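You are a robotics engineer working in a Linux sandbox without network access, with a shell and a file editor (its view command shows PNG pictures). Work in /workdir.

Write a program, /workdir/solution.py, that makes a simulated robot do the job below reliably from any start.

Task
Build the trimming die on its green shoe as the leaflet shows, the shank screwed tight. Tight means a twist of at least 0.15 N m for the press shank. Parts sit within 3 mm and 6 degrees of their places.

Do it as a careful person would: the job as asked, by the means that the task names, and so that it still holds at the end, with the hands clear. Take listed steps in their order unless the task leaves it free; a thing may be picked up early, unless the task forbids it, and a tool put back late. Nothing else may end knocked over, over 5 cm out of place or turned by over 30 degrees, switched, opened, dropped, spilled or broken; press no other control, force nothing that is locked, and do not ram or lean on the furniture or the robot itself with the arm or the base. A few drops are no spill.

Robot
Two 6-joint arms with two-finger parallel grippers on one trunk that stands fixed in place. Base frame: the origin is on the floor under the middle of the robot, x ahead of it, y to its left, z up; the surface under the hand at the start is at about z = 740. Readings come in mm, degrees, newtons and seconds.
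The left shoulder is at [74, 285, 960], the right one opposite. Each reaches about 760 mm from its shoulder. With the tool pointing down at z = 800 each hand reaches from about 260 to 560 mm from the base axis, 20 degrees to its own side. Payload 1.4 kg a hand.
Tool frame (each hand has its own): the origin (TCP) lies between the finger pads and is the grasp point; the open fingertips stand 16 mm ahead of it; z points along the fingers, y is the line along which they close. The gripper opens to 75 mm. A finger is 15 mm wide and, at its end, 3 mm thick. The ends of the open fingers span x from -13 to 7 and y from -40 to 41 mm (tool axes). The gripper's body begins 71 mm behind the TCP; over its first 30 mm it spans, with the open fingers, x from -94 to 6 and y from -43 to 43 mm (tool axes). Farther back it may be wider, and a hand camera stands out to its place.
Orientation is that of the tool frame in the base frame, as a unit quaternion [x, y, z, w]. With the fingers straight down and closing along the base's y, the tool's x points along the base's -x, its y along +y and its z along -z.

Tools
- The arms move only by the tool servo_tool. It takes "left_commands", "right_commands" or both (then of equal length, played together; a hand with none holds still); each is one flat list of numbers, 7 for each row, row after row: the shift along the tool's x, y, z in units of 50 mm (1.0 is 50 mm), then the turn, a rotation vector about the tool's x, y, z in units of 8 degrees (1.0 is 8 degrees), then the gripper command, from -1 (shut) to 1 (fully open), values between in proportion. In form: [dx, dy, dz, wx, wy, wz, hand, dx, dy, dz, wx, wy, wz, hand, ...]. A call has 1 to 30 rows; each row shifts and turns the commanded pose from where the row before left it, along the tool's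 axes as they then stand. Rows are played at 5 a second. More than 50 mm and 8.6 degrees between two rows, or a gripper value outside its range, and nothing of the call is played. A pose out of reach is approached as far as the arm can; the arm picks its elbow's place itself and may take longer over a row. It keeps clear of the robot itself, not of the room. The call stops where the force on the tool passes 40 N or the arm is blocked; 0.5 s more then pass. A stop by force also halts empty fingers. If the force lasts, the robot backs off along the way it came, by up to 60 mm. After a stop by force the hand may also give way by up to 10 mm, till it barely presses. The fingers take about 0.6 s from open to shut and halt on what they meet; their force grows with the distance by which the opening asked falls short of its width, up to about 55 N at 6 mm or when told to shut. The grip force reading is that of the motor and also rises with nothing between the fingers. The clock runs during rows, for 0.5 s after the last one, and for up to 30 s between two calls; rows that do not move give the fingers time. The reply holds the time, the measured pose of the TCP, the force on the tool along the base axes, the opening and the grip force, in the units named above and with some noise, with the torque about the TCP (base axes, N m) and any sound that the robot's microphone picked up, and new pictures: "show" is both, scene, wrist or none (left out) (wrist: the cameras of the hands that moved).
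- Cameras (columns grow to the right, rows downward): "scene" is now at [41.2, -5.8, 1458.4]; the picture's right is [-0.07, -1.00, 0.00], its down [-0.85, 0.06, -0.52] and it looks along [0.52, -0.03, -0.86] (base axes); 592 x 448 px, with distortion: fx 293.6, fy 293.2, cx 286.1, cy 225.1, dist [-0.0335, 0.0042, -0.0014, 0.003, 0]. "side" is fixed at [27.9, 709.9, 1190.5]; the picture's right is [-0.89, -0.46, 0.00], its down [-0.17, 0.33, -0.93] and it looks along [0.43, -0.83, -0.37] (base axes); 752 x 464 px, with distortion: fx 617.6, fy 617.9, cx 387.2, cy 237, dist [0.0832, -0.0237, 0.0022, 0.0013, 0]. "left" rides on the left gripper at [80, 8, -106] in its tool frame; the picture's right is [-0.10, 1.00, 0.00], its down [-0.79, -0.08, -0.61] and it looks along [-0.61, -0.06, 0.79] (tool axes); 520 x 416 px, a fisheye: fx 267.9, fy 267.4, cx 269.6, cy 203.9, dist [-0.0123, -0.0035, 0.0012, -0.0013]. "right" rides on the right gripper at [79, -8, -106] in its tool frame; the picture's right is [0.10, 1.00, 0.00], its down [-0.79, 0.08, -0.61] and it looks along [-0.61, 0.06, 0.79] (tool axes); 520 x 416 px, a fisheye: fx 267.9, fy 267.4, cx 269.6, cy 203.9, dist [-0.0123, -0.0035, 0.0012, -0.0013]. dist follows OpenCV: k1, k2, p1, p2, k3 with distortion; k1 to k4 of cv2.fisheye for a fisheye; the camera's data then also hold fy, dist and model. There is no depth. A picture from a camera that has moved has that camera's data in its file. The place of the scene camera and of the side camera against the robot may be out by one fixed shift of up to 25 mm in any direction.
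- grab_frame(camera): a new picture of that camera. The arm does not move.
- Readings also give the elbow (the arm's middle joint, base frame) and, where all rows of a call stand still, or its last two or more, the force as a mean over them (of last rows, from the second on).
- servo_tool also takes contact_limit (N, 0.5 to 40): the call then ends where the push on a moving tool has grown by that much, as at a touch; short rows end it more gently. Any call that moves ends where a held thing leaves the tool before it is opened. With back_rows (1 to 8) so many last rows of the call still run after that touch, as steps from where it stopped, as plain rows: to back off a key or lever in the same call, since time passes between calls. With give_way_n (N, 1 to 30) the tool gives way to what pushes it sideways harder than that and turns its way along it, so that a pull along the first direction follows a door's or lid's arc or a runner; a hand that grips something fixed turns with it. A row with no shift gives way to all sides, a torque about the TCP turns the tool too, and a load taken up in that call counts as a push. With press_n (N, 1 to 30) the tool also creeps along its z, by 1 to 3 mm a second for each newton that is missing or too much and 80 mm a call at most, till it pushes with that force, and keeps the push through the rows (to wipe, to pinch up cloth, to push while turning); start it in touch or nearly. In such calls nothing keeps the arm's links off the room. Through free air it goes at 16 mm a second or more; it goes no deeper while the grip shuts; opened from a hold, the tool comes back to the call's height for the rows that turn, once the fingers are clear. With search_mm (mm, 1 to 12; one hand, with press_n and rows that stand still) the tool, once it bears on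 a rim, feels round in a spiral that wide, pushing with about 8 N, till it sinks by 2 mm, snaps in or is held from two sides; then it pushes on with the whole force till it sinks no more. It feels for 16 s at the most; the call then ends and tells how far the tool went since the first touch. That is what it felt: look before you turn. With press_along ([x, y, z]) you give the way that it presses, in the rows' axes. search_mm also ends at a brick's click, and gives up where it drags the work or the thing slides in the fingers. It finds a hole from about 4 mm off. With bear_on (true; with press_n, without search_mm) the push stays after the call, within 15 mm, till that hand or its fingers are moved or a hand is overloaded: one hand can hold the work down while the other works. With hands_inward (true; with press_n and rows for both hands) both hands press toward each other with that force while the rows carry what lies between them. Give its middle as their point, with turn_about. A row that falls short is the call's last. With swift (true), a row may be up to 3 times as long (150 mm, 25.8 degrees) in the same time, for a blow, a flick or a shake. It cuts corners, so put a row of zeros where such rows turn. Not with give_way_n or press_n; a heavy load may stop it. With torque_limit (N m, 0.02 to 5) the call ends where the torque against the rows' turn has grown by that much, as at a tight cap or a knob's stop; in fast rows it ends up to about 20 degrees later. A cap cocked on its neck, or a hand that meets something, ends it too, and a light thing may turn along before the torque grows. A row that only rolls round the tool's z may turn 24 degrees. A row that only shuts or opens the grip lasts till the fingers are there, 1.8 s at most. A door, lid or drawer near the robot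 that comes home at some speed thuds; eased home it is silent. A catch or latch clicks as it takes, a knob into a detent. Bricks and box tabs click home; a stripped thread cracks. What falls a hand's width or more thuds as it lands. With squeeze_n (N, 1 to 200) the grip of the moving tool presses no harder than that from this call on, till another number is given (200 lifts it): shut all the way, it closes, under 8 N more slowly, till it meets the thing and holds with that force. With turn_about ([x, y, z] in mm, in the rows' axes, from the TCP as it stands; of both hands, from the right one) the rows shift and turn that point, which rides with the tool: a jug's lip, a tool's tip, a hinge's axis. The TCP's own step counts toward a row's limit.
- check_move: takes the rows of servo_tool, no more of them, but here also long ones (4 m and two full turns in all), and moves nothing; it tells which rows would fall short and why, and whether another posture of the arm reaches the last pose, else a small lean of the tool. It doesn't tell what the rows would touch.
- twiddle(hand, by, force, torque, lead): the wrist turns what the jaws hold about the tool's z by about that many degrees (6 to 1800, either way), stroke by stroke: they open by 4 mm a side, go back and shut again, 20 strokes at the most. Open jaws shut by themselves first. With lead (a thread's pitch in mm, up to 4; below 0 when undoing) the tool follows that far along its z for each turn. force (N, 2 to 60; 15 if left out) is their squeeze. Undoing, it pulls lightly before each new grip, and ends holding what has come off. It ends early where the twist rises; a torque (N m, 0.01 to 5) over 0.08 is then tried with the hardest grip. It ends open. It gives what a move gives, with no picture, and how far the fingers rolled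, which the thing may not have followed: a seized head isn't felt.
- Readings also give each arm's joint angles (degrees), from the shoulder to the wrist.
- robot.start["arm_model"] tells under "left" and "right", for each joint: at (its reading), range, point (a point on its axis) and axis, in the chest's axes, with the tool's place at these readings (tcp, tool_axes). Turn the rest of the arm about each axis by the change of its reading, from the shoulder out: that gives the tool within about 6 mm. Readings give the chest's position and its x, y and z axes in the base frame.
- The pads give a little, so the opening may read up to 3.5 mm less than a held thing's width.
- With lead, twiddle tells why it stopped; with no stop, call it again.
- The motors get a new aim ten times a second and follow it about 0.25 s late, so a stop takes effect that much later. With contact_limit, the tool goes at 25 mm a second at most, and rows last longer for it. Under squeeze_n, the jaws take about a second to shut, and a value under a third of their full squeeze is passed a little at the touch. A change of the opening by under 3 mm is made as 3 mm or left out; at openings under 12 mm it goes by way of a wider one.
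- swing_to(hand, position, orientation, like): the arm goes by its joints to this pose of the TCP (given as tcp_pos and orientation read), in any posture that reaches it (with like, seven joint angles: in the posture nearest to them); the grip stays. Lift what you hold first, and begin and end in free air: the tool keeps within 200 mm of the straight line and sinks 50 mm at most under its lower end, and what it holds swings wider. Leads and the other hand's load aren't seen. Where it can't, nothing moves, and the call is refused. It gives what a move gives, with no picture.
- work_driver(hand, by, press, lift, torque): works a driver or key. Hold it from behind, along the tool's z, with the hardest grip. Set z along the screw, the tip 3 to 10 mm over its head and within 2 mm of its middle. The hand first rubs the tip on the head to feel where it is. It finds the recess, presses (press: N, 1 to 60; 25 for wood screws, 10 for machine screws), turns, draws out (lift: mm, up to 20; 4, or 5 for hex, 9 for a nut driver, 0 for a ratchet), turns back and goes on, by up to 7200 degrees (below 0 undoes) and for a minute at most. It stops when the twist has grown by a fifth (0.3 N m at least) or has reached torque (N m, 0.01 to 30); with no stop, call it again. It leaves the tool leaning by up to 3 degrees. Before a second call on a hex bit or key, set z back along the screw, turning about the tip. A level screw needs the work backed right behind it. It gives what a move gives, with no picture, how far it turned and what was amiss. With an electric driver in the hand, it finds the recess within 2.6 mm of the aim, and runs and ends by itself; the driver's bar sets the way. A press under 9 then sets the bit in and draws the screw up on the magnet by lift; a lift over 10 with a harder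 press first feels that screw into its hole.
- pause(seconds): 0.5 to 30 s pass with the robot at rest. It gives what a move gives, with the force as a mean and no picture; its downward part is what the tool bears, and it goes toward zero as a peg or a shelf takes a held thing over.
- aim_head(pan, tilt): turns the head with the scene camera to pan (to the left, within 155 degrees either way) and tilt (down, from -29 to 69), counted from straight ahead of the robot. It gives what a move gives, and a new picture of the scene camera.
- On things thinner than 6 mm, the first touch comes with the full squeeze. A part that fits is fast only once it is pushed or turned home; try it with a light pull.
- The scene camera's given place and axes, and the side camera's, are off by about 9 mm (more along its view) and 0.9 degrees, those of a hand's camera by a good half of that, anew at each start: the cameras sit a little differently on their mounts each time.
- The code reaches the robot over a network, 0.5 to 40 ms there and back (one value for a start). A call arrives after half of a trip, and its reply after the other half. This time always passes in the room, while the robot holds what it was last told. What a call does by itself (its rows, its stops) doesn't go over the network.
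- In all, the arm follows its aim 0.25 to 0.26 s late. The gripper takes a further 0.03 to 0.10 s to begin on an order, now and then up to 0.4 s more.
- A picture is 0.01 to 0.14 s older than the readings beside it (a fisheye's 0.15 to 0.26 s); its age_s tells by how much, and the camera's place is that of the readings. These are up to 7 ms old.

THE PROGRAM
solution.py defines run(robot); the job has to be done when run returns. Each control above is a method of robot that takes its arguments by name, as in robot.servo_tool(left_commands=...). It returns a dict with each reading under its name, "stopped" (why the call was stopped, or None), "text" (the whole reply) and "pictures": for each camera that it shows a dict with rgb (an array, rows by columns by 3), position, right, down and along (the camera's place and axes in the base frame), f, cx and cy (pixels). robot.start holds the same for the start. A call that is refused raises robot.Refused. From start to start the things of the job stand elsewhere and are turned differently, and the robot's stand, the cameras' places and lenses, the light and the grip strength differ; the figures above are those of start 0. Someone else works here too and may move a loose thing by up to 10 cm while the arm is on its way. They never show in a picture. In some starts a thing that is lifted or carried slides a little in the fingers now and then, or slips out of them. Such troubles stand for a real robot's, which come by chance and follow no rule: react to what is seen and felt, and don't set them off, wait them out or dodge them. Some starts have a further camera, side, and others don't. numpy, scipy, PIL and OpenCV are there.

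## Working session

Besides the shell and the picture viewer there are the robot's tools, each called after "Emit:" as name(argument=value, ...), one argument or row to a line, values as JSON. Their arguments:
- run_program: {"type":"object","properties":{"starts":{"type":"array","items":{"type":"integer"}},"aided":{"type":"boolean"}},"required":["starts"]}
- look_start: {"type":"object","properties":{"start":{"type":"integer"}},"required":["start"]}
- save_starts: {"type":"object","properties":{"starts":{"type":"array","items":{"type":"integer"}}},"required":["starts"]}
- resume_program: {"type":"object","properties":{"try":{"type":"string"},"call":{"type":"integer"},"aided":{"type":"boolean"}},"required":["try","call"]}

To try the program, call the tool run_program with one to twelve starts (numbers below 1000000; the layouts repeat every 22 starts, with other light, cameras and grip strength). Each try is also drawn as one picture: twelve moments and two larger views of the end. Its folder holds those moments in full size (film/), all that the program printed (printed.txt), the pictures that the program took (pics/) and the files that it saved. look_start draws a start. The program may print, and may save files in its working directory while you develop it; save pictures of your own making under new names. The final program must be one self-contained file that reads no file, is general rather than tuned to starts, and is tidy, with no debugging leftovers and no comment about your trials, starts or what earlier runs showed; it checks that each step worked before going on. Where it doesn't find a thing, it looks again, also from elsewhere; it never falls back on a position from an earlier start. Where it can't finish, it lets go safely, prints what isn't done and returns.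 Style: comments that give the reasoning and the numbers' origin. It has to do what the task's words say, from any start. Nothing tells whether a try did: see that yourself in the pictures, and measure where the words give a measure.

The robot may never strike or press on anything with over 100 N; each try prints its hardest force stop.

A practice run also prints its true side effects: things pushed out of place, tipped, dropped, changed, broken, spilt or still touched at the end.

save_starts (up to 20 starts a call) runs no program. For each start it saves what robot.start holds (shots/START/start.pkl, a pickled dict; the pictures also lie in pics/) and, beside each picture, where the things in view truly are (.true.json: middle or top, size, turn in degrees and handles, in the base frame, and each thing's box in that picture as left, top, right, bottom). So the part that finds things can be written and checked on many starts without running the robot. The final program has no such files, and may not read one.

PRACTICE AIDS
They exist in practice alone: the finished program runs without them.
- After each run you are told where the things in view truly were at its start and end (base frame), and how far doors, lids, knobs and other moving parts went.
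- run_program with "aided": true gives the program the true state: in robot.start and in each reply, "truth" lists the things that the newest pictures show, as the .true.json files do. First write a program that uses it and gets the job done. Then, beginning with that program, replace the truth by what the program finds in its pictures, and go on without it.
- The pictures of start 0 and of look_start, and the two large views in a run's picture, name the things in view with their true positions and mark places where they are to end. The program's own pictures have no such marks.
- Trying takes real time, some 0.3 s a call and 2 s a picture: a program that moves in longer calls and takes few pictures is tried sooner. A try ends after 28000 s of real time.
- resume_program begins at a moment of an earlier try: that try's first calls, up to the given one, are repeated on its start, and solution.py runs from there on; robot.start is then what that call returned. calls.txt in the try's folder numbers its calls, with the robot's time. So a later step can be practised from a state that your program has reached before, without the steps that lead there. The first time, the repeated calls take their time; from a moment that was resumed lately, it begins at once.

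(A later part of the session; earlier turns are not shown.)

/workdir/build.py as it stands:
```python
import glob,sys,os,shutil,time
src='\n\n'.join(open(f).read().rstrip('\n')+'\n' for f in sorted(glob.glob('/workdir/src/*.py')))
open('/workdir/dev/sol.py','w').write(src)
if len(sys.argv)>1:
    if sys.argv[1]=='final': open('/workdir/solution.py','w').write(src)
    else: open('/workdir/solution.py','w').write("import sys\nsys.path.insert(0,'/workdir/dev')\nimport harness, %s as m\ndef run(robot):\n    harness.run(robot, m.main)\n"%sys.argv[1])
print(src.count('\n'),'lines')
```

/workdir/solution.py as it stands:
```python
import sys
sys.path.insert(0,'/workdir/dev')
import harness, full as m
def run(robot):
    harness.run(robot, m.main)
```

```bash
cd /workdir && python3 build.py full && cat src/g_plan.py src/h_bench.py
```

```text
1996 lines
# ---------------------------------------------------------------------------
# Choosing grips, and stops on the way for a part that cannot go to its seat in one move
# ---------------------------------------------------------------------------

HOVER = 45.0  # back from a grip, from where the camera sees the part past the fingertips
MOVE_COST = 8.0  # a further move is as bad as a grip with barely a millimetre of room


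def raised(arm, T, height):
    """Joint angles for a tool pose lifted by that much, and drawn in a little if the arm is at full stretch."""
    q = arm.joints_for(shift(z=height) @ T)
    inward = unit((arm_base(arm.side) - T[:3, 3]) * (1, 1, 0))
    return q if joint_room(q) > 2 else arm.joints_for(shift(*(UP + 0.4 * inward) * height) @ T)


def cramp(distances, balls):
    """The cost of little room; an error of the hand's angle counts for more far from the fingertips."""
    room = ((distances - balls[:, 3]) / (1 + norm(balls[:, :3] - TIP * UP) / 70)).min(-1)
    return np.where(room > 1.0, (3 / np.maximum(room, 1.0)) ** 2, np.inf)


class Stances:
    """How an arm can hold a part at pose T: a cost for each grip and each of the poses that look alike.

    The hand comes and goes along its fingers, and has to carry the part as far as rise above T.
    """

    def __init__(self, arm, kind, T, solids, rise, likes, seat=None):
        self.arm, self.kind, self.likes, self.poses, self.seat = arm, kind, likes, T @ likes, seat
        self.solids = solids, placed(T, kind.shape.solids)
        # As a first bound only the bench is in the way.
        floor = min(carry(T, kind.corners)[:, 2].min(), MAT_TOP) - BRUSH
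        self.costs = cramp(np.einsum("lk,gbk->glb", self.poses[:, 2], kind.outer_places) - floor, kind.outer_balls)
        at = np.nonzero(np.isfinite(self.costs))
        tools = self.tools(*at)
        room = np.where(tools[:, 2, 2] < 0.2, joint_room(arm.joints_for(tools)), -1)  # never from below
        for lift, back in ((rise, 0), (0, HOVER)):
            near = room > 1
            room[near] = np.minimum(room[near], joint_room(arm.joints_for(shift(z=lift) @ tools[near] @ shift(z=-back))))
        self.reach = np.full_like(self.costs, np.inf)
        self.reach[at] = np.where(room > 1, 6 / np.maximum(room, 1), np.inf)
        self.reach += 2 * (kind.round and abs(T[2, 2]) < 0.5)  # it may roll
        self.costs += self.reach
        self.best, self.checked = self.costs.min(1), np.zeros(len(kind.grips), bool)

    def tools(self, grips, likes):
        return self.poses[likes] @ self.kind.grips[grips]

    def check(self, grips):
        """Takes everything in the way into account for those grips; this is slow, so it is done on demand."""
        grips = grips[~self.checked[grips]]
        for gap in np.unique(self.kind.gaps[grips]):
            chosen = grips[self.kind.gaps[grips] == gap]
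            rows, likes = np.nonzero(np.isfinite(self.costs[chosen]))
            at, balls = (chosen[rows], likes), hand_balls(gap)
            tools, around = self.tools(*at), self.solids[0]
            costs = self.reach[at] + cramp(distance_to(np.concatenate(self.solids), carry(tools, balls[:, :3])), balls)
            for back in (0, HOVER):
                fits = np.isfinite(costs)
                F = self.arm.links(self.arm.joints_for(tools[fits] @ shift(z=-back)))
                costs[fits] += np.where((limb_clearance(F, around) > 8) & (ball_clearance(around, F[6], balls[-22:]) > 3), 0, np.inf)
            self.costs[at] = costs
        self.checked[grips], self.best[grips] = True, self.costs[grips].min(1)

    def like(self, grip):
        return self.costs[grip].argmin()

    def shun(self, failed):
        """Adds a cost for holding the hand much as in a try that failed."""
        at = np.nonzero(np.isfinite(self.costs))
        for T in failed:
            cost = 4 * np.exp(-((self.tools(*at) - T)[:, :3, :3] ** 2).sum((1, 2)) / 0.4)
            self.reach[at] += cost
            self.costs[at] += cost
        self.best = self.costs.min(1)

    def prefer_long_strokes(self):
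        """Adds a cost for how few degrees the hand can turn the part clockwise from each stance."""
        self.check(np.arange(len(self.best)))
        free, self.strokes = self.costs < 5, np.zeros(self.costs.shape)
        for k in range(1, len(self.likes)):
            free = free & np.roll(self.costs < 5, k, 1)
            self.strokes += free * 360 / len(self.likes)
        self.costs += (120 / (self.strokes + 15)) ** 2
        self.best = self.costs.min(1)


Move = namedtuple("Move", "cost part grip source target")


def cheapest_moves(kind, starts, stops, goals, most=3):
    """The cheapest chain of moves from a start over any stops to a goal, as (cost, [(grip, from, to)]).

    Each place is a list of Stances, one for each arm. Chains are tried on the bounds, and the
    grips in them are checked, until one holds up.
    """
    places = starts + stops + goals
    first, last = len(starts), len(starts) + len(stops)
    while True:
        table = np.array([[stances.best for stances in place] for place in places])  # place, arm, grip
        to_go, rounds = np.r_[np.full(last, np.inf), np.zeros(len(goals))], []
        for _ in range(most if stops else 1):
            onward = (table + to_go[:, None, None])[first:]
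            rounds.append((onward.argmin(0) + first, onward.min(0) + kind.costs + MOVE_COST))
            to_go[:last] = (table[:last] + rounds[-1][1]).min((1, 2))
        here, chain, sure = to_go[:first].argmin(), [], True
        cost = to_go[here]
        while np.isfinite(cost) and here < last:
            targets, onward = rounds.pop()
            totals = table[here] + onward
            arm, grip = np.unravel_index(totals.argmin(), totals.shape)
            there = targets[arm, grip]
            chain.append((grip, places[here][arm], places[there][arm]))
            rivals = np.argsort(table[here, arm] + table[there, arm] + kind.costs, kind="stable")[:40]
            for stances in chain[-1][1:]:
                sure &= stances.checked[grip]
                stances.check(np.union1d(rivals, grip))
            here = there
        if sure:
            return cost, chain


def resting_places(kind, mat, things, count=8):
    """Poses in which a part could be set down on the roomiest spots of the mat."""
    inside = lambda points: (MAT_HALF - abs(carry(inv(mat), points)[..., :2])).min(-1)
    spots = carry(mat, [(x, y, 0) for x in range(-105, 106, 15) for y in range(-375, 376, 15)])
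    worth = np.min([distance_to(things, spots + 4 * UP), distance_to(things, spots + 20 * UP),
                    inside(spots) + 25, np.full(len(spots), 75)], 0) - spots[:, 0] / 20
    places = []
    for _ in range(count):
        spot = spots[worth.argmax()]
        worth[norm(spots - spot) < 85] = -np.inf
        for rest in kind.rests:
            turns = 1 if kind.round and abs(rest[2, 2]) > 0.5 else 12 if kind.flips or len(kind.spins) == 2 else 24
            places += list(shift(*spot) @ rz(15 * np.arange(turns)) @ rest)
    points = carry(np.array(places), kind.points)
    return np.array(places)[(distance_to(things, points).min(1) > 10) & (inside(points).min(1) > 3)]


def next_move(arms, kind, starts, goals, mat, bench, things, failed):
    """The first move of the best way to build in a part of that kind, or None.

    starts has each loose part with the things around it, goals each free seat with its pose in the room.
    """
    def place(T, around, rise, likes, seat=None):
        solids = np.concatenate([bench, around])
        options = [Stances(arm, kind, T, solids, rise, likes, seat) for arm in arms]
        for stances in options:
            stances.shun([tool for tool in failed if norm((tool - T)[:3, 3]) < 150])
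        return options

    sources = [place(part.T, around, 30, kind.likes) for part, around in starts]
    # A part may be let go 2 mm above its seat.
    targets = [place(shift(z=2) @ T, things, kind.lead + 10, kind.spins, seat) for seat, T in goals]
    cost, chain = cheapest_moves(kind, sources, [], targets)
    if cost > 2 * MOVE_COST + 6:  # no chain of two moves costs less
        stops = [place(T, things, 30, kind.likes) for T in resting_places(kind, mat, things)]
        cost, chain = cheapest_moves(kind, sources, stops, targets)
    if not chain:
        return None
    part = next(part for (part, _), source in zip(starts, sources) if chain[0][1] in source)
    return Move(cost, part, *chain[0])
# ---------------------------------------------------------------------------
# The bench: what stands where, and how the arms get about on it and look at it
# ---------------------------------------------------------------------------

PARK = np.array([-60.0, 5, 80, 80, 90, 0])  # swung out to the arm's own side, out of the head camera's view
# Views that cover all that a hand can reach on its own side: the spot looked at, and the spot under the camera.
VIEWS = ((290, 130, 290, 130), (290, 430, 290, 430), (430, 450, 400, 520), (600, 450, 520, 470), (720, 330, 560, 330),
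         (560, 200, 500, 230), (430, 280, 330, 280), (400, 20, 380, 60), (640, 60, 480, 140))
ALL_PARTS = box((-500, 2000), (-2000, 2000), (0, 900))  # nothing but the leaflet stands higher
OPEN_HAND = hand_balls(WIDE_OPEN)


class Trouble(Exception):
    """A step has not gone as planned."""


class Stopped(Trouble):
    """The arm has not got where it was sent."""


class Bench:
    def __init__(self, robot):
        self.robot, self.calibration = robot, Calibration()
        self.arms = [Arm(robot, name, self.calibration) for name in SIDES]
        self.arm = None  # only one arm is over the bench at a time
        self.parts, self.held, self.in_hand = [], None, None  # in_hand is the held part's pose in the tool frame
        self.mat, self.greens = None, {}
        self.floor, self.leaflet, self.holders = np.r_[BODY, [ALL_PARTS]], NOTHING, NOTHING

    def things(self, *without):
        return np.concatenate([self.leaflet, self.holders, placed(self.calibration.shoe(), SHOE.solids)]
                              + [part.solids() for part in self.parts if part not in without])

    def solids(self, *without):
        return np.concatenate([self.floor, self.things(*without)])

    def of_kind(self, kind, built):
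        return [part for part in self.parts if part.kind is kind and (part.seat is not None) == built]

    def free_seats(self, kind):
        return [seat for seat in kind.seats if not any(seat is part.seat for part in self.parts)]

    def use(self, arm):
        if self.arm not in (arm, None):
            self.go(PARK, 0)
        self.arm = arm

    def must(self, moved):
        if not moved:
            raise Stopped(f"the arm did not get there: {self.arm.stop}")

    def go(self, q, rest=3):
        balls = hand_balls(WIDE_OPEN * (self.arm.grip + 1) / 2 if self.held is None else self.arm.gap)
        if self.held:
            points = carry(self.in_hand, self.held.kind.points)
            balls = np.r_[balls, np.c_[points, np.zeros(len(points))]]
        for margin in (14, 8, 4) if np.isfinite(q).all() else ():
            path = route(self.arm, q, self.solids(self.held), balls, margin)
            if path:
                return self.must(self.arm.follow(path, 0.7 if self.held else 1.0, rest))
        raise Trouble("no clear way for the arm")

    def update_poses(self):
        for part in self.parts:
            if part.seat is not None:
                part.T = self.calibration.shoe() @ part.seat @ shift(z=part.proud)
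        if self.held:
            self.held.T = self.arm.tool() @ self.in_hand

    def look(self):
        """A picture from the hand, which also serves to calibrate if the shoe is in it."""
        shot = self.arm.shoot()
        self.update_poses()
        shot.shoe = self.calibration.learn_from_shoe(
            shot, np.concatenate([self.holders] + [part.solids() for part in self.parts]))
        self.update_poses()
        return shot

    def views(self, target, ranges, aside, high=True):
        """Postures from which the arm in use sees a spot, and the camera's places."""
        q, eyes = viewpoints(self.arm, target, ranges, aside, 3000)
        good = arm_clearance(self.arm, q, np.r_[self.solids(), [ALL_PARTS] if high else NOTHING], OPEN_HAND) > 15
        good &= ~hidden(np.r_[BODY, self.leaflet], target, eyes)
        return q[good], eyes[good]

    def tour(self, postures):
        """Takes the arm through some postures, each time to the nearest that is left."""
        postures = list(postures)
        while postures:
            try:
                self.go(postures.pop(np.argmin([travel(q, self.arm.q) for q in postures])))
                yield
            except Trouble:
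                continue  # the other views will have to do

    def calibrate(self):
        """Eight pictures of the shoe from postures as different as can be; two of them also show the fingers."""
        arm, shoe = self.arm, self.calibration.shoe()[:3, 3]
        q, eyes = self.views(shoe, (200, 430), 25)
        good = (angle(eyes - shoe, UP) < 52) & (eyes[:, 0] < shoe[0] + 40)
        q, eyes = q[good], eyes[good]
        chosen = [np.argmin(angle(eyes - shoe, UP) + abs(norm(eyes - shoe) - 300) / 5)]
        while len(chosen) < 8:
            chosen.append(norm(q[:, None] - q[chosen]).min(1).argmax())
        self.go(q[chosen[0]], 0)  # the plainest view comes first, while the errors are largest
        shots = []
        for _ in self.tour(q[chosen]):
            shots.append(arm.shoot())
            if len(shots) <= 2:
                self.calibration.learn_from_fingers(arm, shots[-1])
                shots[-1].T = self.calibration.camera(*shots[-1].taken)
            shots[-1].shoe = self.calibration.learn_from_shoe(shots[-1])
            arm.set_opening(20 if len(shots) == 1 else WIDE_OPEN)
        if sum(shot.shoe.used for shot in shots) < 5:
            raise Trouble("the hand cameras do not find the shoe")
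        return shots

    def sweep(self):
        """Pictures of the bench on the side of the arm in use."""
        postures = []
        for x, y, eye_x, eye_y in VIEWS:
            q, eyes = self.views(np.array([x, y * self.arm.side, MAT_TOP]), (280, 380), 12)
            if len(q):
                postures.append(q[np.argmin(norm(eyes - (eye_x, eye_y * self.arm.side, 1050)) + 0.3 * travel(q, self.arm.q))])
        return [self.look() for _ in self.tour(postures)]

    def circle(self, spot, count, ranges=(220, 320), slant=40, high=True):
        """Pictures of a spot from directions as different as can be, with the arm on its side."""
        self.use(self.arms[0] if spot[1] > 0 else self.arms[1])
        self.arm.set_opening(WIDE_OPEN)
        q, eyes = self.views(spot, ranges, 12, high)
        if not len(q):
            return []
        ways = unit(eyes - spot)
        penalty = np.maximum(angle(ways, UP) - slant, 0) + 0.03 * travel(q, self.arm.q)
        chosen = [np.argmin(penalty + 0.3 * abs(angle(ways, UP) - slant / 2))]
        while len(chosen) < count:
            chosen.append(np.argmax(angle(ways[:, None], ways[chosen]).min(1) - 2 * penalty))
        return [self.look() for _ in self.tour(q[chosen])]

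    def survey(self, shots, supports=NOTHING):
        for shot in shots:
            shot.T = self.calibration.camera(*shot.taken)
            shot.ignore(self.leaflet)
        return Survey(shots, self.greens, self.mat, np.r_[placed(self.mat, MAT.solids), supports],
                      np.r_[self.leaflet, self.holders, placed(self.calibration.shoe(), SHOE.solids)])

    def take_stock(self):
        """Finds the shoe with the head, calibrates on it, and then finds all else with the hands."""
        for arm in self.arms:
            arm.set_opening(WIDE_OPEN)
            arm.follow([PARK])
        overview = Shot(self.robot.aim_head(pan=0, tilt=58)["pictures"]["scene"])
        shoe = Fit([overview], SHOE, find_green(overview, SHOE, SHOE_TOP, np.arange(0, 180, 6), (88, 99)),
                   spread(9, 9, 3, 1, 1, 5)).T
        self.calibration.set_shoe(shoe, 15, 2.5)
        # Until it is found, the leaflet is taken to stand anywhere behind the shoe.
        self.leaflet = np.array([box((shoe[0, 3] + 70, 2000), shoe[1, 3] + np.array([-220, 220]), (0, 975))])
        shots = []
        for arm in self.arms:
            self.use(arm)
            shots += self.calibrate() + self.sweep()
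        self.find_fixtures(shots, shift(*(self.calibration.shoe() - shoe)[:2, 3])
                           @ find_green(overview, MAT, MAT_TOP, np.arange(-24, 25, 3), (55, 85)))
        survey = self.survey(shots)
        # Large and coloured parts come first, so that no small steel part is taken for a piece of them.
        for kind in (PLATE, STRIPPER, COLLAR, SPRING, BUSH, PUNCH, BLOCK, SHANK, PILLAR, PIN):
            self.add_parts(survey, kind)
        self.find_battens(survey)

    def find_fixtures(self, shots, mat):
        shoe = placed(self.calibration.shoe(), SHOE.solids)
        self.mat = Fit(shots[::2], MAT, mat, spread(9, 9, 0.1, 0.01, 0.01, 2), shoe).T
        spots = carry(self.mat, [(x, y, 0) for x in range(-120, 121, 12) for y in range(-390, 391, 12)])
        for side in SIDES.values():
            self.greens[side] = np.median(np.vstack([sample(chroma(shot.rgb), shot.pixel(spots[view_worth(shot, spots, shoe) > 0]))
                                                     for shot in shots if shot.taken[0] == side]), 0)
        self.leaflet = self.holders = NOTHING
        survey, on_mat = self.survey(shots), carry(inv(self.mat), PLAN)
        leaflet = survey.fixture(LEAFLET, "grey", 6, np.arange(-20, 21, 4), on_mat[..., 0] > 120, spread(10, 30, 0.1, 0.01, 0.5, 3))
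        rack = survey.fixture(RACK, "wood", 22, np.arange(-90, 270, 10), self.within(-30), spread(4, 4, 0.5, 0.01, 0.01, 5))
        self.leaflet, self.holders = placed(leaflet.T, LEAFLET.solids), placed(rack.T, RACK.solids)
        self.floor = np.r_[BODY, [box((160, 2000), (-2000, 2000), (0, TABLE_TOP - BRUSH))],
                           placed(shift(z=-BRUSH) @ self.mat, MAT.solids)]

    def find_battens(self, survey):
        allowed = self.within(-30) & (distance_to(survey.blockers, survey.ground + UP) > 55)
        battens = survey.fixture(BATTENS, "wood", 8, np.arange(-30, 31, 5), allowed, spread(4, 4, 0.5, 0.01, 0.01, 3), self.things())
        self.holders = np.r_[self.holders, placed(battens.T, BATTENS.solids)]

    def within(self, margin):
        """The spots of the plan that are on the mat, or by that much beside it."""
        return (abs(carry(inv(self.mat), PLAN)[..., :2]) < MAT_HALF + margin).all(-1)

    def add_parts(self, survey, kind, allowed=None):
        missing = len(kind.seats) - sum(part.kind is kind for part in self.parts)
        # In front of the mat the table ends within 85 mm, and the floor beyond is as grey as steel.
        allowed = (self.within(140) if allowed is None else allowed) & (carry(inv(self.mat), PLAN)[..., 0] > -MAT_HALF[0] - 85)
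        found = survey.parts(kind, missing, np.concatenate([NOTHING] + [part.solids() for part in self.parts]), allowed)
        self.parts += found
        return found

    def search(self, kind, spot=None):
        """Looks for a part that is not where it was thought to be: around a spot, or else all over the bench."""
        if spot is None:
            shots, allowed = [], self.within(300)
            for arm in self.arms:
                self.use(arm)
                arm.set_opening(WIDE_OPEN)
                shots += self.sweep()
        else:
            shots, allowed = self.circle(np.r_[spot[:2], MAT_TOP], 5), norm(PLAN[..., :2] - spot[:2]) < 170
        under = [placed(self.calibration.shoe(), SHOE.solids), NOTHING if kind.propped else self.holders]
        under += [part.solids() for part in self.parts if part.seat is not None and not part.kind.round]
        return self.add_parts(self.survey(shots, np.concatenate(under)), kind, allowed)
```

```bash
cd /workdir && cat src/e_parts.py src/d_space.py
```

```text
# ---------------------------------------------------------------------------
# The parts. Each has its origin in its middle and z up as it is built in. The sizes
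# were measured by fitting these shapes to pictures from the hand cameras.
# ---------------------------------------------------------------------------

TABLE_TOP, MAT_TOP, SHOE_TOP = 740.0, 752.0, 784.0
BRUSH = 1.5  # the bench counts as this much lower, since fingertips on so soft an arm may brush it
MAT_HALF = np.array([134.0, 400.0])
DOWEL_PLACES = [(x, y) for x in (-38, 38) for y in (-25, 25)]
PILLAR_PLACES = [(-76, 0), (76, 0)]
SHOE = Shape([prism(oblong((-105, 105), (-54.9, 54.9)), (-31, 0), step=7),
              prism(oval(30.5, 10.7), (-31, 0), hole=True),
              *[prism(oval(6.2, x=x, y=y), (-31, 0), hole=True) for x, y in DOWEL_PLACES],
              *[prism(oval(8.2, x=x, y=y), (-31, 0), hole=True) for x, y in PILLAR_PLACES]],
             [box((-105, 105), (-55, 55), (-32, 0))])  # its origin is on its top

MAT = Shape([prism(oblong(*np.outer(MAT_HALF, (-1, 1))), (-12, 0), step=15)], [box(*np.outer(MAT_HALF, (-1, 1)), (-12, 0))])
RACK = Shape([prism(oblong((-46, 46), (-95, 95)), (0, 22), step=6),
              *[prism(oval(6.3, x=-25, y=y), (0, 22), hole=True) for y in (-75, -25, 25, 75)]],
             [box((-47, 47), (-95, 95), (0, 22))])
BARS = [((-76, 76), (-62, -48)), ((-76, 76), (48, 62)), ((-8, 8), (-48, 48))]
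BATTENS = Shape([prism(oblong(*bar), (0, 8)) for bar in BARS], [box(*bar, (0, 8)) for bar in BARS])


def leaflet():
    """An A3 sheet that leans back at 62 degrees; its origin is the middle of its foot."""
    edges = prism(oblong((0, 297), (-210, 210)), (-1, 0), step=12)
    edges[:, :12] = carry(ry(-62), edges[:, :12].reshape(-1, 3)).reshape(-1, 12)
    return Shape([edges], [hull([(x, y, z) for y in (-210, 210) for x, z in ((1, 0), (190, 0), (141, 262))])])


LEAFLET = leaflet()


def tube(radius, height, bore=0.0):
    return turned([(radius, -height / 2), (radius, height / 2)], (bore, bore))


def plate(thickness, opening, hole):
    z = (-thickness / 2, thickness / 2)
    return Shape([prism(oblong((-96, 96), (-22.9, 22.9)), z, step=6), prism(oval(*opening), z, hole=True),
                  *[prism(oval(hole, x=x), z, hole=True) for x, _ in PILLAR_PLACES]], [box((-96, 96), (-23, 23), z)])


def die_block():
    z, notch = (-9, 9), oval(32, 11.6, y=19, start=0, end=-181)
    return Shape([prism(np.r_[[(-52, 19.2), (-52, -19.2), (52, -19.2), (52, 19.2)], notch], z),
                  *[prism(oval(6.8, x=x, y=-5.5), z, hole=True) for x in (-38, 38)]],
                 [box((-52, 52), (-19.3, 7.5), z),
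                  *[hull([(end * x, y, h) for x, y in ((12, 7.5), (27, 12), (32, 19.3), (52, 19.3), (52, 0), (12, 0))
                          for h in z]) for end in (-1, 1)]])


def punch():
    blade, head, stud = (-26, 16), (16, 26), (26, 38)
    return Shape([prism(oval(30, 10), blade), prism(oblong((-36.6, 36.6), (-15.6, 15.6)), head), prism(oval(4.5), stud)],
                 [drum(30, blade, 10), box((-37, 37), (-16, 16), head), drum(4.7, stud)])


JAW_ROOM = 6.0  # between a part and each open finger: three times the arm's usual miss
PAD = np.array([(0, 4), (0, 8), (0, 12), (3, 12)], float)  # spots on a finger's pad, as (x, z)


def grips(width, face, middles, pitches=range(-180, 180, 6), base=np.eye(4), extra=0.0):
    """Ways to close the jaws along y on a face (x range, z range), with a pad's middle near one of the
    given (x, z): the tool's poses in the part's frame, the width, and a cost for a weak or slanting hold."""
    k, spot, pitch = (v.ravel() for v in np.meshgrid(range(len(middles)), range(len(PAD)), pitches))
    aside, ahead = PAD[spot].T
    x, z = np.array(middles, float)[k].T
    G = shift(x, 0, z) @ tilted(0, pitch) @ shift(-aside, 0, -ahead)
    points = np.array([(u, 0, v) for u in np.arange(face[0][0], face[0][1] + 0.1, 2) for v in np.arange(*face[1], 1.0)])
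    across, _, along = np.moveaxis(carry(inv(G), points + 0.5 * UP), -1, 0)
    on = ((-14 < along) & (along < TIP - 1) & (across < FINGER_EDGE - 1)
          & (across > np.interp(-along, -FINGER[:, 0], FINGER[:, 1]) + 1))
    count = on.sum(1) + 1e-9
    scatter = sum((on * v ** 2).sum(1) / count - ((on * v).sum(1) / count) ** 2 for v in (across, along))
    span = np.sqrt(12 * np.maximum(scatter, 0))  # the length of a line of contact that resists twisting as well
    cost = (12 / np.maximum(span, 1)) ** 2 + (ahead / 12) ** 3 + (x / 10) ** 2 + (np.minimum(abs(pitch), 70) / 70) ** 2
    good = span > 5.5
    return base @ G[good], np.full(good.sum(), width), cost[good] + extra


class Kind:
    """What is known about one kind of part, and the seats (poses in the shoe's frame) that it goes to."""

    def __init__(self, name, colour, shape, ways, seats, lead, weight, push=6.0, turns=24, flips=False, rests=(0,), propped=0):
        self.name, self.colour, self.shape, self.seats, self.flips = name, colour, shape, seats, flips
        self.grips, self.widths, self.costs = (np.concatenate(column) for column in zip(*ways))
        self.gaps = np.minimum(self.widths + 2 * JAW_ROOM, WIDE_OPEN)
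        self.lead = lead  # how far above its seat it first meets what guides it
        self.weight, self.push = weight, push  # newtons; the push is what it gets at its seat
        self.round, self.tight, self.propped = turns > 2, push > 20, propped
        self.spins = rz(np.arange(turns) * 360 / turns)
        self.likes = np.concatenate([self.spins, self.spins @ rx(180)]) if flips else self.spins
        points = shape.edges[shape.edges[:, 12] != RIM, :3]
        _, picks = np.unique(np.round(points / 7), axis=0, return_index=True)
        self.points, self.corners = points[picks], points[ConvexHull(points).vertices]
        self.rests = [shift(z=-carry(rx(a), self.corners)[:, 2].min()) @ rx(a) for a in rests]  # on a level at z = 0
        self.stands = self.rests + ([shift(z=propped - self.corners[:, 2].min())] if propped else [])
        balls = hand_balls(self.gaps.min())
        self.outer_balls = balls[ConvexHull(balls[:, :3]).vertices]
        self.outer_places = np.c_[self.outer_balls[:, :3], np.ones(len(self.outer_balls))] @ self.grips.swapaxes(1, 2)


def seats(places, z):
    return [shift(x, y, z) for x, y in places]


def round_grips(radius, z, middles, **more):
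    return [grips(2 * radius, ((0, 0), z), [(0, m) for m in middles], **more)]


def flat_grips(width, x, z, middles, base=np.eye(4)):
    return [grips(width, ((-x, x), z), middles, range(-66, 67, 6), base)]


PIN = Kind("dowel pin", "grey", turned([(5.3, -22), (5.8, -21), (5.8, 21), (5.3, 22)]), round_grips(6, (-21, 21), (12, 15, 18)),
           seats(DOWEL_PLACES, -6), 28, 0.4, 33, flips=True, rests=(0, 90))
BLOCK = Kind("die block", "grey", die_block(), [way for turn in (0, 180)
                                        for way in flat_grips(27.6, 16, (-9, 9), [(0, 2), (0, 6)], shift(y=-5.5) @ rz(turn))],
             [rz(turn) @ shift(0, -19.5, 9) for turn in (0, 180)], 16, 4.0, turns=1)
PILLAR = Kind("guide pillar", "grey", tube(7.8, 122), round_grips(8, (-60, 60), (15, 30, 45, 54)), seats(PILLAR_PLACES, 33), 28, 1.9, 27, flips=True, rests=(90,), propped=6)
COLLAR = Kind("stop collar", "red", tube(12.9, 23.6, 8.6), round_grips(13, (-12, 12), (0, 4, 8)),
              seats(PILLAR_PLACES, 12), 94, 0.4, flips=True, rests=(0, 90))
STRIPPER = Kind("stripper plate", "grey", plate(8, (33.8, 13.8), 9.2), flat_grips(46, 30, (-4, 4), [(x, z) for x in (-8, 0, 8) for z in (0, 3)]),
                [shift(z=28)], 70, 4.0, turns=2, propped=8)
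SPRING = Kind("die spring", "yellow", tube(13.5, 27.4, 8.6), round_grips(13.5, (-14, 14), (0, 4, 8)),
              seats(PILLAR_PLACES, 46), 62, 0.2, flips=True, rests=(0, 90))
PLATE = Kind("punch plate", "blue", plate(10, (32, 12.2), 11.7), flat_grips(46, 30, (-5, 5), [(x, z) for x in (-8, 0, 8) for z in (0, 3)]),
             [shift(z=65)], 34, 5.3, turns=2, propped=8)
BUSH = Kind("guide bush", "orange", turned([(11.2, -8.8), (11.2, 0.7), (14.3, 0.7), (14.3, 8.8)], (8.7, 8.7)),
            round_grips(14.4, (1, 9), (3.5, 5, 6.5)) + round_grips(11.3, (-9, -1), (-6,)), seats(PILLAR_PLACES, 70), 33, 0.4, 27, rests=(0, 66, 90, 180))
PUNCH = Kind("punch", "grey", punch(), flat_grips(32, 30, (16, 26), [(x, z) for x in (-8, 0, 8) for z in (20, 23)])
             + round_grips(30, (-26, 10), (-20, -14, -7, 0), base=rz(90), extra=2),
             [shift(z=54)], 42, 4.9, turns=2, rests=(0, 82))
SHANK = Kind("press shank", "grey", turned([(12.3, -20), (12.3, 4), (10, 4.5), (12.3, 14), (12.3, 18), (10.5, 20)], (4.8, 0)),
             round_grips(12.5, (-19, 19), (-12, -4, 4, 12)), [shift(z=105)], 7, 1.2, rests=(0, 90, 180))
KINDS = [PIN, BLOCK, PILLAR, COLLAR, STRIPPER, SPRING, PLATE, BUSH, PUNCH, SHANK]  # in the leaflet's order


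class Part:
    def __init__(self, kind, T, leaning=False):
        self.kind, self.T, self.leaning = kind, T, leaning
        self.seat, self.proud = None, 0.0  # once it is built in: its pose in the shoe's frame, and how far above that it is
        self.pushes = 0  # how often it was taken again to be pushed home

    def solids(self):
        return placed(self.T, self.kind.shape.solids)
# ---------------------------------------------------------------------------
# Clearance and routes
# ---------------------------------------------------------------------------

# The robot's own platform, neck and arm bases, with the room that check_move wants around them.
BODY = np.array([box((-200, 172), (-462, 462), (768, 862)), drum(50, (850, 1500)),
                 *[drum(62, (850, 1010), x=60, y=y) for y in (-300, 300)]])


def hand_balls(gap):
    """The gripper as balls (x, y, z, radius), close enough together that no pin fits between."""
    balls = []
    for z in np.r_[TIP - 1.2, 11, 6, 0, np.arange(-7, -60, -8.0)]:
        end, thick = (np.interp(-z, -FINGER[:, 0], FINGER[:, k]) for k in (1, 2))
        r = thick / 2
        xs = np.linspace(FINGER_EDGE - 0.8 * r, end + r, max(3, round((FINGER_EDGE - end) / (5 + r))))
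        balls += [(x, side * (gap / 2 + r), z, r) for x in xs for side in (-1, 1)]
    balls += [(x, y, -76, 18) for x in np.linspace(-82, -9, 4) for y in np.linspace(-32, 32, 4)]
    balls += [(-44, 0, z, 36) for z in (-105, -135, -166)]
    balls += [(x, 0, -122, 12) for x in (0, 22, 44, 66)] + [(88, y, -119, 17) for y in (-8, 8)]
    return np.array(balls)


def ball_clearance(solids, T, balls):
    return (distance_to(solids, carry(T, balls[:, :3])) - balls[:, 3]).min(-1)


def limb_clearance(F, solids):
    """The least room around the forearm, the wrist and the motor that stands out ahead of it (all 90 mm thick)."""
    wrist, elbow = F[3][..., :3, 3], F[2][..., :3, 3]
    limb = [F[4][..., :3, 3], carry(F[3], (60, 0, -WRIST_DROP)), wrist, 0.7 * wrist + 0.3 * elbow, 0.4 * wrist + 0.6 * elbow]
    return distance_to(solids, np.stack(limb, -2)).min(-1) - 45


def arm_clearance(arm, q, solids, balls):
    F = arm.links(q)
    return np.minimum(ball_clearance(solids, F[6], balls), limb_clearance(F, solids))


def travel(a, b):
    """The effort of a joint move, in degrees of the big joints."""
    return norm((a - b) * (1, 1, 1, 0.6, 0.6, 0.4))


def route(arm, goal, solids, balls, margin):
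    """Joint angles that take the arm to the goal and pass the solids by the margin, or None."""
    def clear(a, b, room_at_ends):
        moves = carry(arm.links(np.array([a, (a + b) / 2, b]))[6], balls[::4, :3])
        count = int(norm(np.diff(moves, axis=0)).max(1).sum() / 16) + 3
        t = np.linspace(0, 1, count)
        # Next to an end that is tight itself, only ask that the room opens up on the way.
        wanted = np.minimum(margin, np.minimum(room_at_ends[0] + 2 * t * count, room_at_ends[1] + 2 * (1 - t) * count))
        return all((arm_clearance(arm, a + t[part, None] * (b - a), solids, balls) > wanted[part] - 1).all()
                   for part in (slice(count // 2 % 4, None, 4), slice(None)))

    def ways_up(q):
        T, room = arm.links(q)[6], arm_clearance(arm, q, solids, balls)
        inward = unit((arm_base(arm.side) - T[:3, 3]) * (1, 1, 0))
        offsets = np.array([UP * up + inward * back for up, back in
                            ((35, 0), (80, 0), (80, 60), (140, 0), (140, 100), (210, 60), (210, 180), (40, 120))])
        raised = arm.joints_for(shift(*offsets.T) @ T)
        return [(q, room)] + [(v, margin) for v in raised[joint_room(raised) > 1] if clear(q, v, (room, margin))]

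    start = arm.joints()
    ends = arm_clearance(arm, np.array([start, goal]), solids, balls)
    if clear(start, goal, ends):
        return [goal]
    ups, downs = ways_up(start), ways_up(goal)
    pairs = sorted(((a, b) for a in ups for b in downs),
                   key=lambda p: travel(start, p[0][0]) + travel(p[0][0], p[1][0]) + travel(p[1][0], goal))
    for (a, room_a), (b, room_b) in pairs:
        if clear(a, b, (room_a, room_b)):
            return [a, b, goal]
    for (a, room_a), (b, room_b) in pairs[::-1]:
        over = np.r_[(a[0] + b[0]) / 2, 0, 85, 80, (a[4:] + b[4:]) / 2]  # drawn in and high up
        if clear(a, over, (room_a, margin)) and clear(over, b, (margin, room_b)):
            return [a, over, b, goal]
    return None


def tilted(yaw, pitch, roll=0.0):
    """A tool pointing down, turned by yaw, its fingers swung away from the camera's side by pitch."""
    return rz(yaw) @ ry(-np.asarray(pitch, float)) @ rx(roll) @ DOWN


def viewpoints(arm, target, ranges, aside=15.0, count=1500):
    """Random postures whose camera has the target well clear of the fingers; with the camera's places."""
    rng = np.random.default_rng(1)
    towards = heading(target - arm_base(arm.side))
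    T = tilted(towards + rng.uniform(-115, 115, count), rng.uniform(-40, 50, count), rng.uniform(-30, 30, count))
    camera = T @ arm.calibration.mount(arm.side)
    sight = camera @ ry(rng.uniform(-aside, aside, count)) @ rx(rng.uniform(18, 28, count))
    eyes = target - sight[:, :3, 2] * rng.uniform(*ranges, (count, 1))
    q = arm.joints_for(moved_to(T, eyes - camera[:, :3, 3]))
    good = joint_room(q) > 6
    return q[good], eyes[good]
```

Emit:
run_program(
  starts=[7,9,11,12,13,14],
  aided=true,
)

```text
start 7: the program ran to its end; ended at 1333 s after 714 calls; force stops 0; side effects: none; picture: runs/032_start7/film.png
truly, at the start (base frame, mm): die shoe middle [480.0, 80.0, 768.0], turned -90.0 degrees; dowel pin middle [272.0, 68.0, 762.0], turned 38.0 degrees; dowel pin middle [262.0, -160.0, 762.0], turned 178.0 degrees; dowel pin middle [339.0, -288.0, 774.0], turned -146.0 degrees; dowel pin middle [385.0, -236.0, 774.0], turned 23.0 degrees; die block middle [332.0, 426.0, 761.0], turned 76.0 degrees; guide pillar middle [546.0, -135.0, 819.0], turned -90.0 degrees; stop collar middle [479.0, -310.0, 764.0], turned -1.0 degrees; die spring middle [373.0, -121.0, 766.0], turned -23.0 degrees; guide bush middle [321.0, -338.0, 753.0], turned -4.0 degrees; die block middle [295.0, 268.0, 758.0], turned -108.0 degrees; guide pillar middle [546.0, -235.0, 819.0], turned -90.0 degrees; stop collar middle [310.0, -226.0, 764.0], turned 78.0 degrees; die spring middle [430.0, -377.0, 754.0], turned -2.0 degrees; guide bush middle [289.0, -56.0, 749.0], turned -54.0 degrees; stripper plate middle [435.0, 340.0, 764.0], turned -90.0 degrees
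truly, at the end (base frame, mm): die shoe middle [480.0, 81.0, 768.0], turned -90.0 degrees; dowel pin middle [456.0, 119.0, 778.0], turned 7.0 degrees; dowel pin middle [455.0, 43.0, 778.0], turned -129.0 degrees; dowel pin middle [506.0, 119.0, 778.0], turned -55.0 degrees; dowel pin middle [505.0, 43.0, 778.0], turned 97.0 degrees; die block middle [460.0, 81.0, 793.0], turned -90.0 degrees; guide pillar middle [482.0, 157.0, 817.0], turned -60.0 degrees; stop collar middle [481.0, 157.0, 796.0], turned 17.0 degrees; die spring middle [482.0, 157.0, 830.0], turned 35.0 degrees; guide bush middle [477.0, 5.0, 854.0], turned 112.0 degrees; die block middle [501.0, 81.0, 793.0], turned 90.0 degrees; guide pillar middle [479.0, 5.0, 817.0], turned -68.0 degrees; stop collar middle [479.0, 5.0, 796.0], turned -119.0 degrees; die spring middle [478.0, 5.0, 830.0], turned 10.0 degrees; guide bush middle [483.0, 157.0, 854.0], turned -64.0 degrees; stripper plate middle [480.0, 81.0, 812.0], turned 89.0 degrees
done
calls 714 clock 1333.2 cpu 49 MB 343

start 9: the program ran to its end; ended at 930 s after 546 calls; force stops 0; side effects: die holder is still touched; picture: runs/032_start9/film.png
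truly, at the start (base frame, mm): die shoe middle [514.0, -66.0, 768.0], turned 89.0 degrees; dowel pin middle [405.0, -47.0, 774.0], turned -174.0 degrees; dowel pin middle [348.0, -171.0, 774.0], turned 163.0 degrees; dowel pin middle [317.0, -155.0, 774.0], turned -151.0 degrees; dowel pin middle [278.0, -238.0, 762.0], turned -37.0 degrees; die block middle [282.0, 290.0, 756.0], turned 106.0 degrees; guide pillar middle [546.0, -235.0, 819.0], turned -90.0 degrees; stop collar middle [335.0, -412.0, 764.0], turned 107.0 degrees; die spring middle [502.0, -434.0, 754.0], turned 114.0 degrees; guide bush middle [281.0, 28.0, 749.0], turned 143.0 degrees; die block middle [309.0, 122.0, 761.0], turned 27.0 degrees; guide pillar middle [546.0, -335.0, 819.0], turned -90.0 degrees; stop collar middle [329.0, -248.0, 764.0], turned -128.0 degrees; die spring middle [596.0, -400.0, 754.0], turned -157.0 degrees; guide bush middle [343.0, -102.0, 761.0], turned -174.0 degrees; stripper plate middle [435.0, 240.0, 764.0], turned -90.0 degrees
truly, at the end (base frame, mm): die shoe middle [514.0, -66.0, 768.0], turned 89.0 degrees; dowel pin middle [540.0, -29.0, 778.0], turned 173.0 degrees; dowel pin middle [538.0, -105.0, 779.0], turned 6.0 degrees; dowel pin middle [488.0, -104.0, 778.0], turned -178.0 degrees; dowel pin middle [490.0, -27.0, 778.0], turned 138.0 degrees; die block middle [494.0, -66.0, 793.0], turned -91.0 degrees; guide pillar middle [512.0, -142.0, 817.0], turned -86.0 degrees; stop collar middle [515.0, 10.0, 796.0], turned -111.0 degrees; die spring middle [512.0, -143.0, 830.0], turned -136.0 degrees; guide bush middle [281.0, 28.0, 749.0], turned 143.0 degrees; die block middle [534.0, -66.0, 793.0], turned 88.0 degrees; guide pillar middle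 [515.0, 10.0, 817.0], turned -28.0 degrees; stop collar middle [512.0, -142.0, 796.0], turned -134.0 degrees; die spring middle [514.0, 10.0, 830.0], turned -88.0 degrees; guide bush middle [343.0, -102.0, 761.0], turned -174.0 degrees; stripper plate middle [513.0, -66.0, 812.0], turned -91.0 degrees
GAVE UP the arm did not get there: out of reach
calls 546 clock 930.0 cpu 51 MB 354

start 11: the program ran to its end; ended at 1170 s after 646 calls; force stops 1, the hardest at 41 N; side effects: none; picture: runs/032_start11/film.png
truly, at the start (base frame, mm): die shoe middle [473.0, 59.0, 768.0], turned 99.0 degrees; dowel pin middle [569.0, -28.0, 774.0], turned -45.0 degrees; dowel pin middle [263.0, -197.0, 762.0], turned 37.0 degrees; dowel pin middle [376.0, -348.0, 774.0], turned -125.0 degrees; dowel pin middle [313.0, -311.0, 774.0], turned 99.0 degrees; die block middle [337.0, 301.0, 761.0], turned 93.0 degrees; guide pillar middle [546.0, -185.0, 819.0], turned -90.0 degrees; stop collar middle [604.0, -247.0, 752.0], turned 52.0 degrees; die spring middle [364.0, -403.0, 754.0], turned -81.0 degrees; guide bush middle [280.0, 44.0, 749.0], turned 76.0 degrees; die block middle [361.0, 95.0, 761.0], turned 101.0 degrees; guide pillar middle [546.0, -285.0, 819.0], turned -90.0 degrees; stop collar middle [287.0, -235.0, 752.0], turned 78.0 degrees; die spring middle [353.0, -203.0, 766.0], turned -115.0 degrees; guide bush middle [271.0, 116.0, 749.0], turned 170.0 degrees; stripper plate middle [435.0, 290.0, 764.0], turned -90.0 degrees
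truly, at the end (base frame, mm): die shoe middle [473.0, 59.0, 768.0], turned 99.0 degrees; dowel pin middle [492.0, 101.0, 778.0], turned -22.0 degrees; dowel pin middle [442.0, 93.0, 778.0], turned 152.0 degrees; dowel pin middle [504.0, 26.0, 778.0], turned -128.0 degrees; dowel pin middle [454.0, 18.0, 778.0], turned 154.0 degrees; die block middle [454.0, 57.0, 793.0], turned -81.0 degrees; guide pillar middle [462.0, 135.0, 817.0], turned -54.0 degrees; stop collar middle [461.0, 135.0, 796.0], turned 94.0 degrees; die spring middle [483.0, -15.0, 830.0], turned -99.0 degrees; guide bush middle [482.0, -16.0, 854.0], turned 149.0 degrees; die block middle [492.0, 63.0, 793.0], turned 100.0 degrees; guide pillar middle [483.0, -16.0, 817.0], turned -81.0 degrees; stop collar middle [484.0, -16.0, 796.0], turned 24.0 degrees; die spring middle [462.0, 135.0, 830.0], turned -84.0 degrees; guide bush middle [463.0, 135.0, 854.0], turned -149.0 degrees; stripper plate middle [473.0, 59.0, 812.0], turned -81.0 degrees
done
calls 646 clock 1169.5 cpu 47 MB 351

start 12: the program ran to its end; ended at 1218 s after 669 calls; force stops 0; side effects: none; picture: runs/032_start12/film.png
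truly, at the start (base frame, mm): die shoe middle [530.0, 30.0, 768.0], turned -90.0 degrees; dowel pin middle [447.0, -110.0, 774.0], turned -33.0 degrees; dowel pin middle [604.0, -383.0, 762.0], turned -19.0 degrees; dowel pin middle [570.0, -110.0, 774.0], turned 177.0 degrees; dowel pin middle [328.0, -318.0, 762.0], turned -26.0 degrees; die block middle [334.0, 83.0, 756.0], turned -73.0 degrees; guide pillar middle [596.0, -185.0, 819.0], turned -90.0 degrees; stop collar middle [522.0, -109.0, 764.0], turned 57.0 degrees; die spring middle [551.0, -400.0, 754.0], turned 174.0 degrees; guide bush middle [320.0, -7.0, 749.0], turned 155.0 degrees; die block middle [365.0, 408.0, 761.0], turned -71.0 degrees; guide pillar middle [596.0, -285.0, 819.0], turned -90.0 degrees; stop collar middle [362.0, -138.0, 764.0], turned -98.0 degrees; die spring middle [428.0, -325.0, 766.0], turned 110.0 degrees; guide bush middle [382.0, -351.0, 761.0], turned -93.0 degrees; stripper plate middle [485.0, 290.0, 764.0], turned -90.0 degrees
truly, at the end (base frame, mm): die shoe middle [531.0, 30.0, 768.0], turned -90.0 degrees; dowel pin middle [506.0, -8.0, 778.0], turned -37.0 degrees; dowel pin middle [506.0, 68.0, 778.0], turned 29.0 degrees; dowel pin middle [556.0, -8.0, 778.0], turned -166.0 degrees; dowel pin middle [556.0, 68.0, 779.0], turned 73.0 degrees; die block middle [511.0, 30.0, 793.0], turned -90.0 degrees; guide pillar middle [532.0, 106.0, 817.0], turned -52.0 degrees; stop collar middle [531.0, 106.0, 796.0], turned -11.0 degrees; die spring middle [532.0, 106.0, 830.0], turned -156.0 degrees; guide bush middle [533.0, 106.0, 855.0], turned -123.0 degrees; die block middle [551.0, 30.0, 793.0], turned 90.0 degrees; guide pillar middle [530.0, -46.0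, 817.0], turned -89.0 degrees; stop collar middle [530.0, -46.0, 796.0], turned 50.0 degrees; die spring middle [529.0, -46.0, 830.0], turned 179.0 degrees; guide bush middle [528.0, -46.0, 854.0], turned -105.0 degrees; stripper plate middle [531.0, 30.0, 812.0], turned -90.0 degrees
done
calls 669 clock 1218.3 cpu 54 MB 350

start 13: the program ran to its end; ended at 1307 s after 721 calls; force stops 0; side effects: none; picture: runs/032_start13/film.png
truly, at the start (base frame, mm): die shoe middle [480.0, 30.0, 768.0], turned -90.0 degrees; dowel pin middle [386.0, -122.0, 774.0], turned 107.0 degrees; dowel pin middle [277.0, -265.0, 762.0], turned -36.0 degrees; dowel pin middle [272.0, -343.0, 762.0], turned 178.0 degrees; dowel pin middle [394.0, 11.0, 774.0], turned 74.0 degrees; die block middle [316.0, 392.0, 761.0], turned -95.0 degrees; guide pillar middle [546.0, -185.0, 819.0], turned -90.0 degrees; stop collar middle [273.0, -308.0, 752.0], turned 78.0 degrees; die spring middle [352.0, -71.0, 766.0], turned -12.0 degrees; guide bush middle [310.0, 0.0, 761.0], turned -16.0 degrees; die block middle [310.0, 229.0, 761.0], turned -29.0 degrees; guide pillar middle [546.0, -285.0, 819.0], turned -90.0 degrees; stop collar middle [443.0, -274.0, 764.0], turned -144.0 degrees; die spring middle [337.0, -391.0, 754.0], turned 35.0 degrees; guide bush middle [430.0, -345.0, 761.0], turned -105.0 degrees; stripper plate middle [435.0, 290.0, 764.0], turned -90.0 degrees
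truly, at the end (base frame, mm): die shoe middle [480.0, 30.0, 768.0], turned -90.0 degrees; dowel pin middle [506.0, -8.0, 779.0], turned 164.0 degrees; dowel pin middle [505.0, 68.0, 778.0], turned -65.0 degrees; dowel pin middle [455.0, -8.0, 778.0], turned -164.0 degrees; dowel pin middle [455.0, 68.0, 778.0], turned -91.0 degrees; die block middle [500.0, 30.0, 793.0], turned 90.0 degrees; guide pillar middle [482.0, 106.0, 817.0], turned -46.0 degrees; stop collar middle [481.0, 106.0, 796.0], turned -17.0 degrees; die spring middle [483.0, 106.0, 830.0], turned 35.0 degrees; guide bush middle [483.0, 106.0, 854.0], turned -18.0 degrees; die block middle [461.0, 30.0, 793.0], turned -91.0 degrees; guide pillar middle [479.0, -46.0, 817.0], turned -58.0 degrees; stop collar middle [480.0, -46.0, 796.0], turned 40.0 degrees; die spring middle [479.0, -47.0, 830.0], turned 173.0 degrees; guide bush middle [478.0, -46.0, 854.0], turned -20.0 degrees; stripper plate middle [480.0, 30.0, 812.0], turned -91.0 degrees
done
calls 721 clock 1307.3 cpu 54 MB 350

start 14: the program ran to its end; ended at 1696 s after 933 calls; force stops 0; side effects: none; picture: runs/032_start14/film.png
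truly, at the start (base frame, mm): die shoe middle [483.0, 63.0, 768.0], turned 83.0 degrees; dowel pin middle [262.0, 93.0, 762.0], turned 78.0 degrees; dowel pin middle [430.0, -220.0, 774.0], turned -96.0 degrees; dowel pin middle [362.0, -300.0, 774.0], turned 115.0 degrees; dowel pin middle [258.0, -213.0, 762.0], turned 65.0 degrees; die block middle [301.0, 398.0, 761.0], turned -148.0 degrees; guide pillar middle [549.0, -124.0, 819.0], turned -89.0 degrees; stop collar middle [290.0, 45.0, 752.0], turned -143.0 degrees; die spring middle [415.0, -293.0, 766.0], turned 43.0 degrees; guide bush middle [426.0, -168.0, 761.0], turned -96.0 degrees; die block middle [338.0, 253.0, 761.0], turned -57.0 degrees; guide pillar middle [550.0, -224.0, 819.0], turned -89.0 degrees; stop collar middle [367.0, 159.0, 764.0], turned 81.0 degrees; die spring middle [266.0, -151.0, 754.0], turned 47.0 degrees; guide bush middle [352.0, -184.0, 761.0], turned -52.0 degrees; stripper plate middle [433.0, 349.0, 764.0], turned -89.0 degrees
truly, at the end (base frame, mm): die shoe middle [484.0, 63.0, 768.0], turned 83.0 degrees; dowel pin middle [464.0, 104.0, 778.0], turned -58.0 degrees; dowel pin middle [504.0, 22.0, 778.0], turned -13.0 degrees; dowel pin middle [513.0, 97.0, 778.0], turned -149.0 degrees; dowel pin middle [454.0, 28.0, 778.0], turned -99.0 degrees; die block middle [503.0, 60.0, 793.0], turned 82.0 degrees; guide pillar middle [494.0, 138.0, 817.0], turned -60.0 degrees; stop collar middle [473.0, -13.0, 796.0], turned 97.0 degrees; die spring middle [472.0, -13.0, 830.0], turned 128.0 degrees; guide bush middle [471.0, -13.0, 854.0], turned -129.0 degrees; die block middle [464.0, 65.0, 793.0], turned -98.0 degrees; guide pillar middle [472.0, -13.0,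 817.0], turned -75.0 degrees; stop collar middle [494.0, 138.0, 796.0], turned 99.0 degrees; die spring middle [494.0, 138.0, 830.0], turned 93.0 degrees; guide bush middle [495.0, 138.0, 855.0], turned -9.0 degrees; stripper plate middle [483.0, 63.0, 812.0], turned 82.0 degrees
done
calls 933 clock 1695.9 cpu 60 MB 348
```

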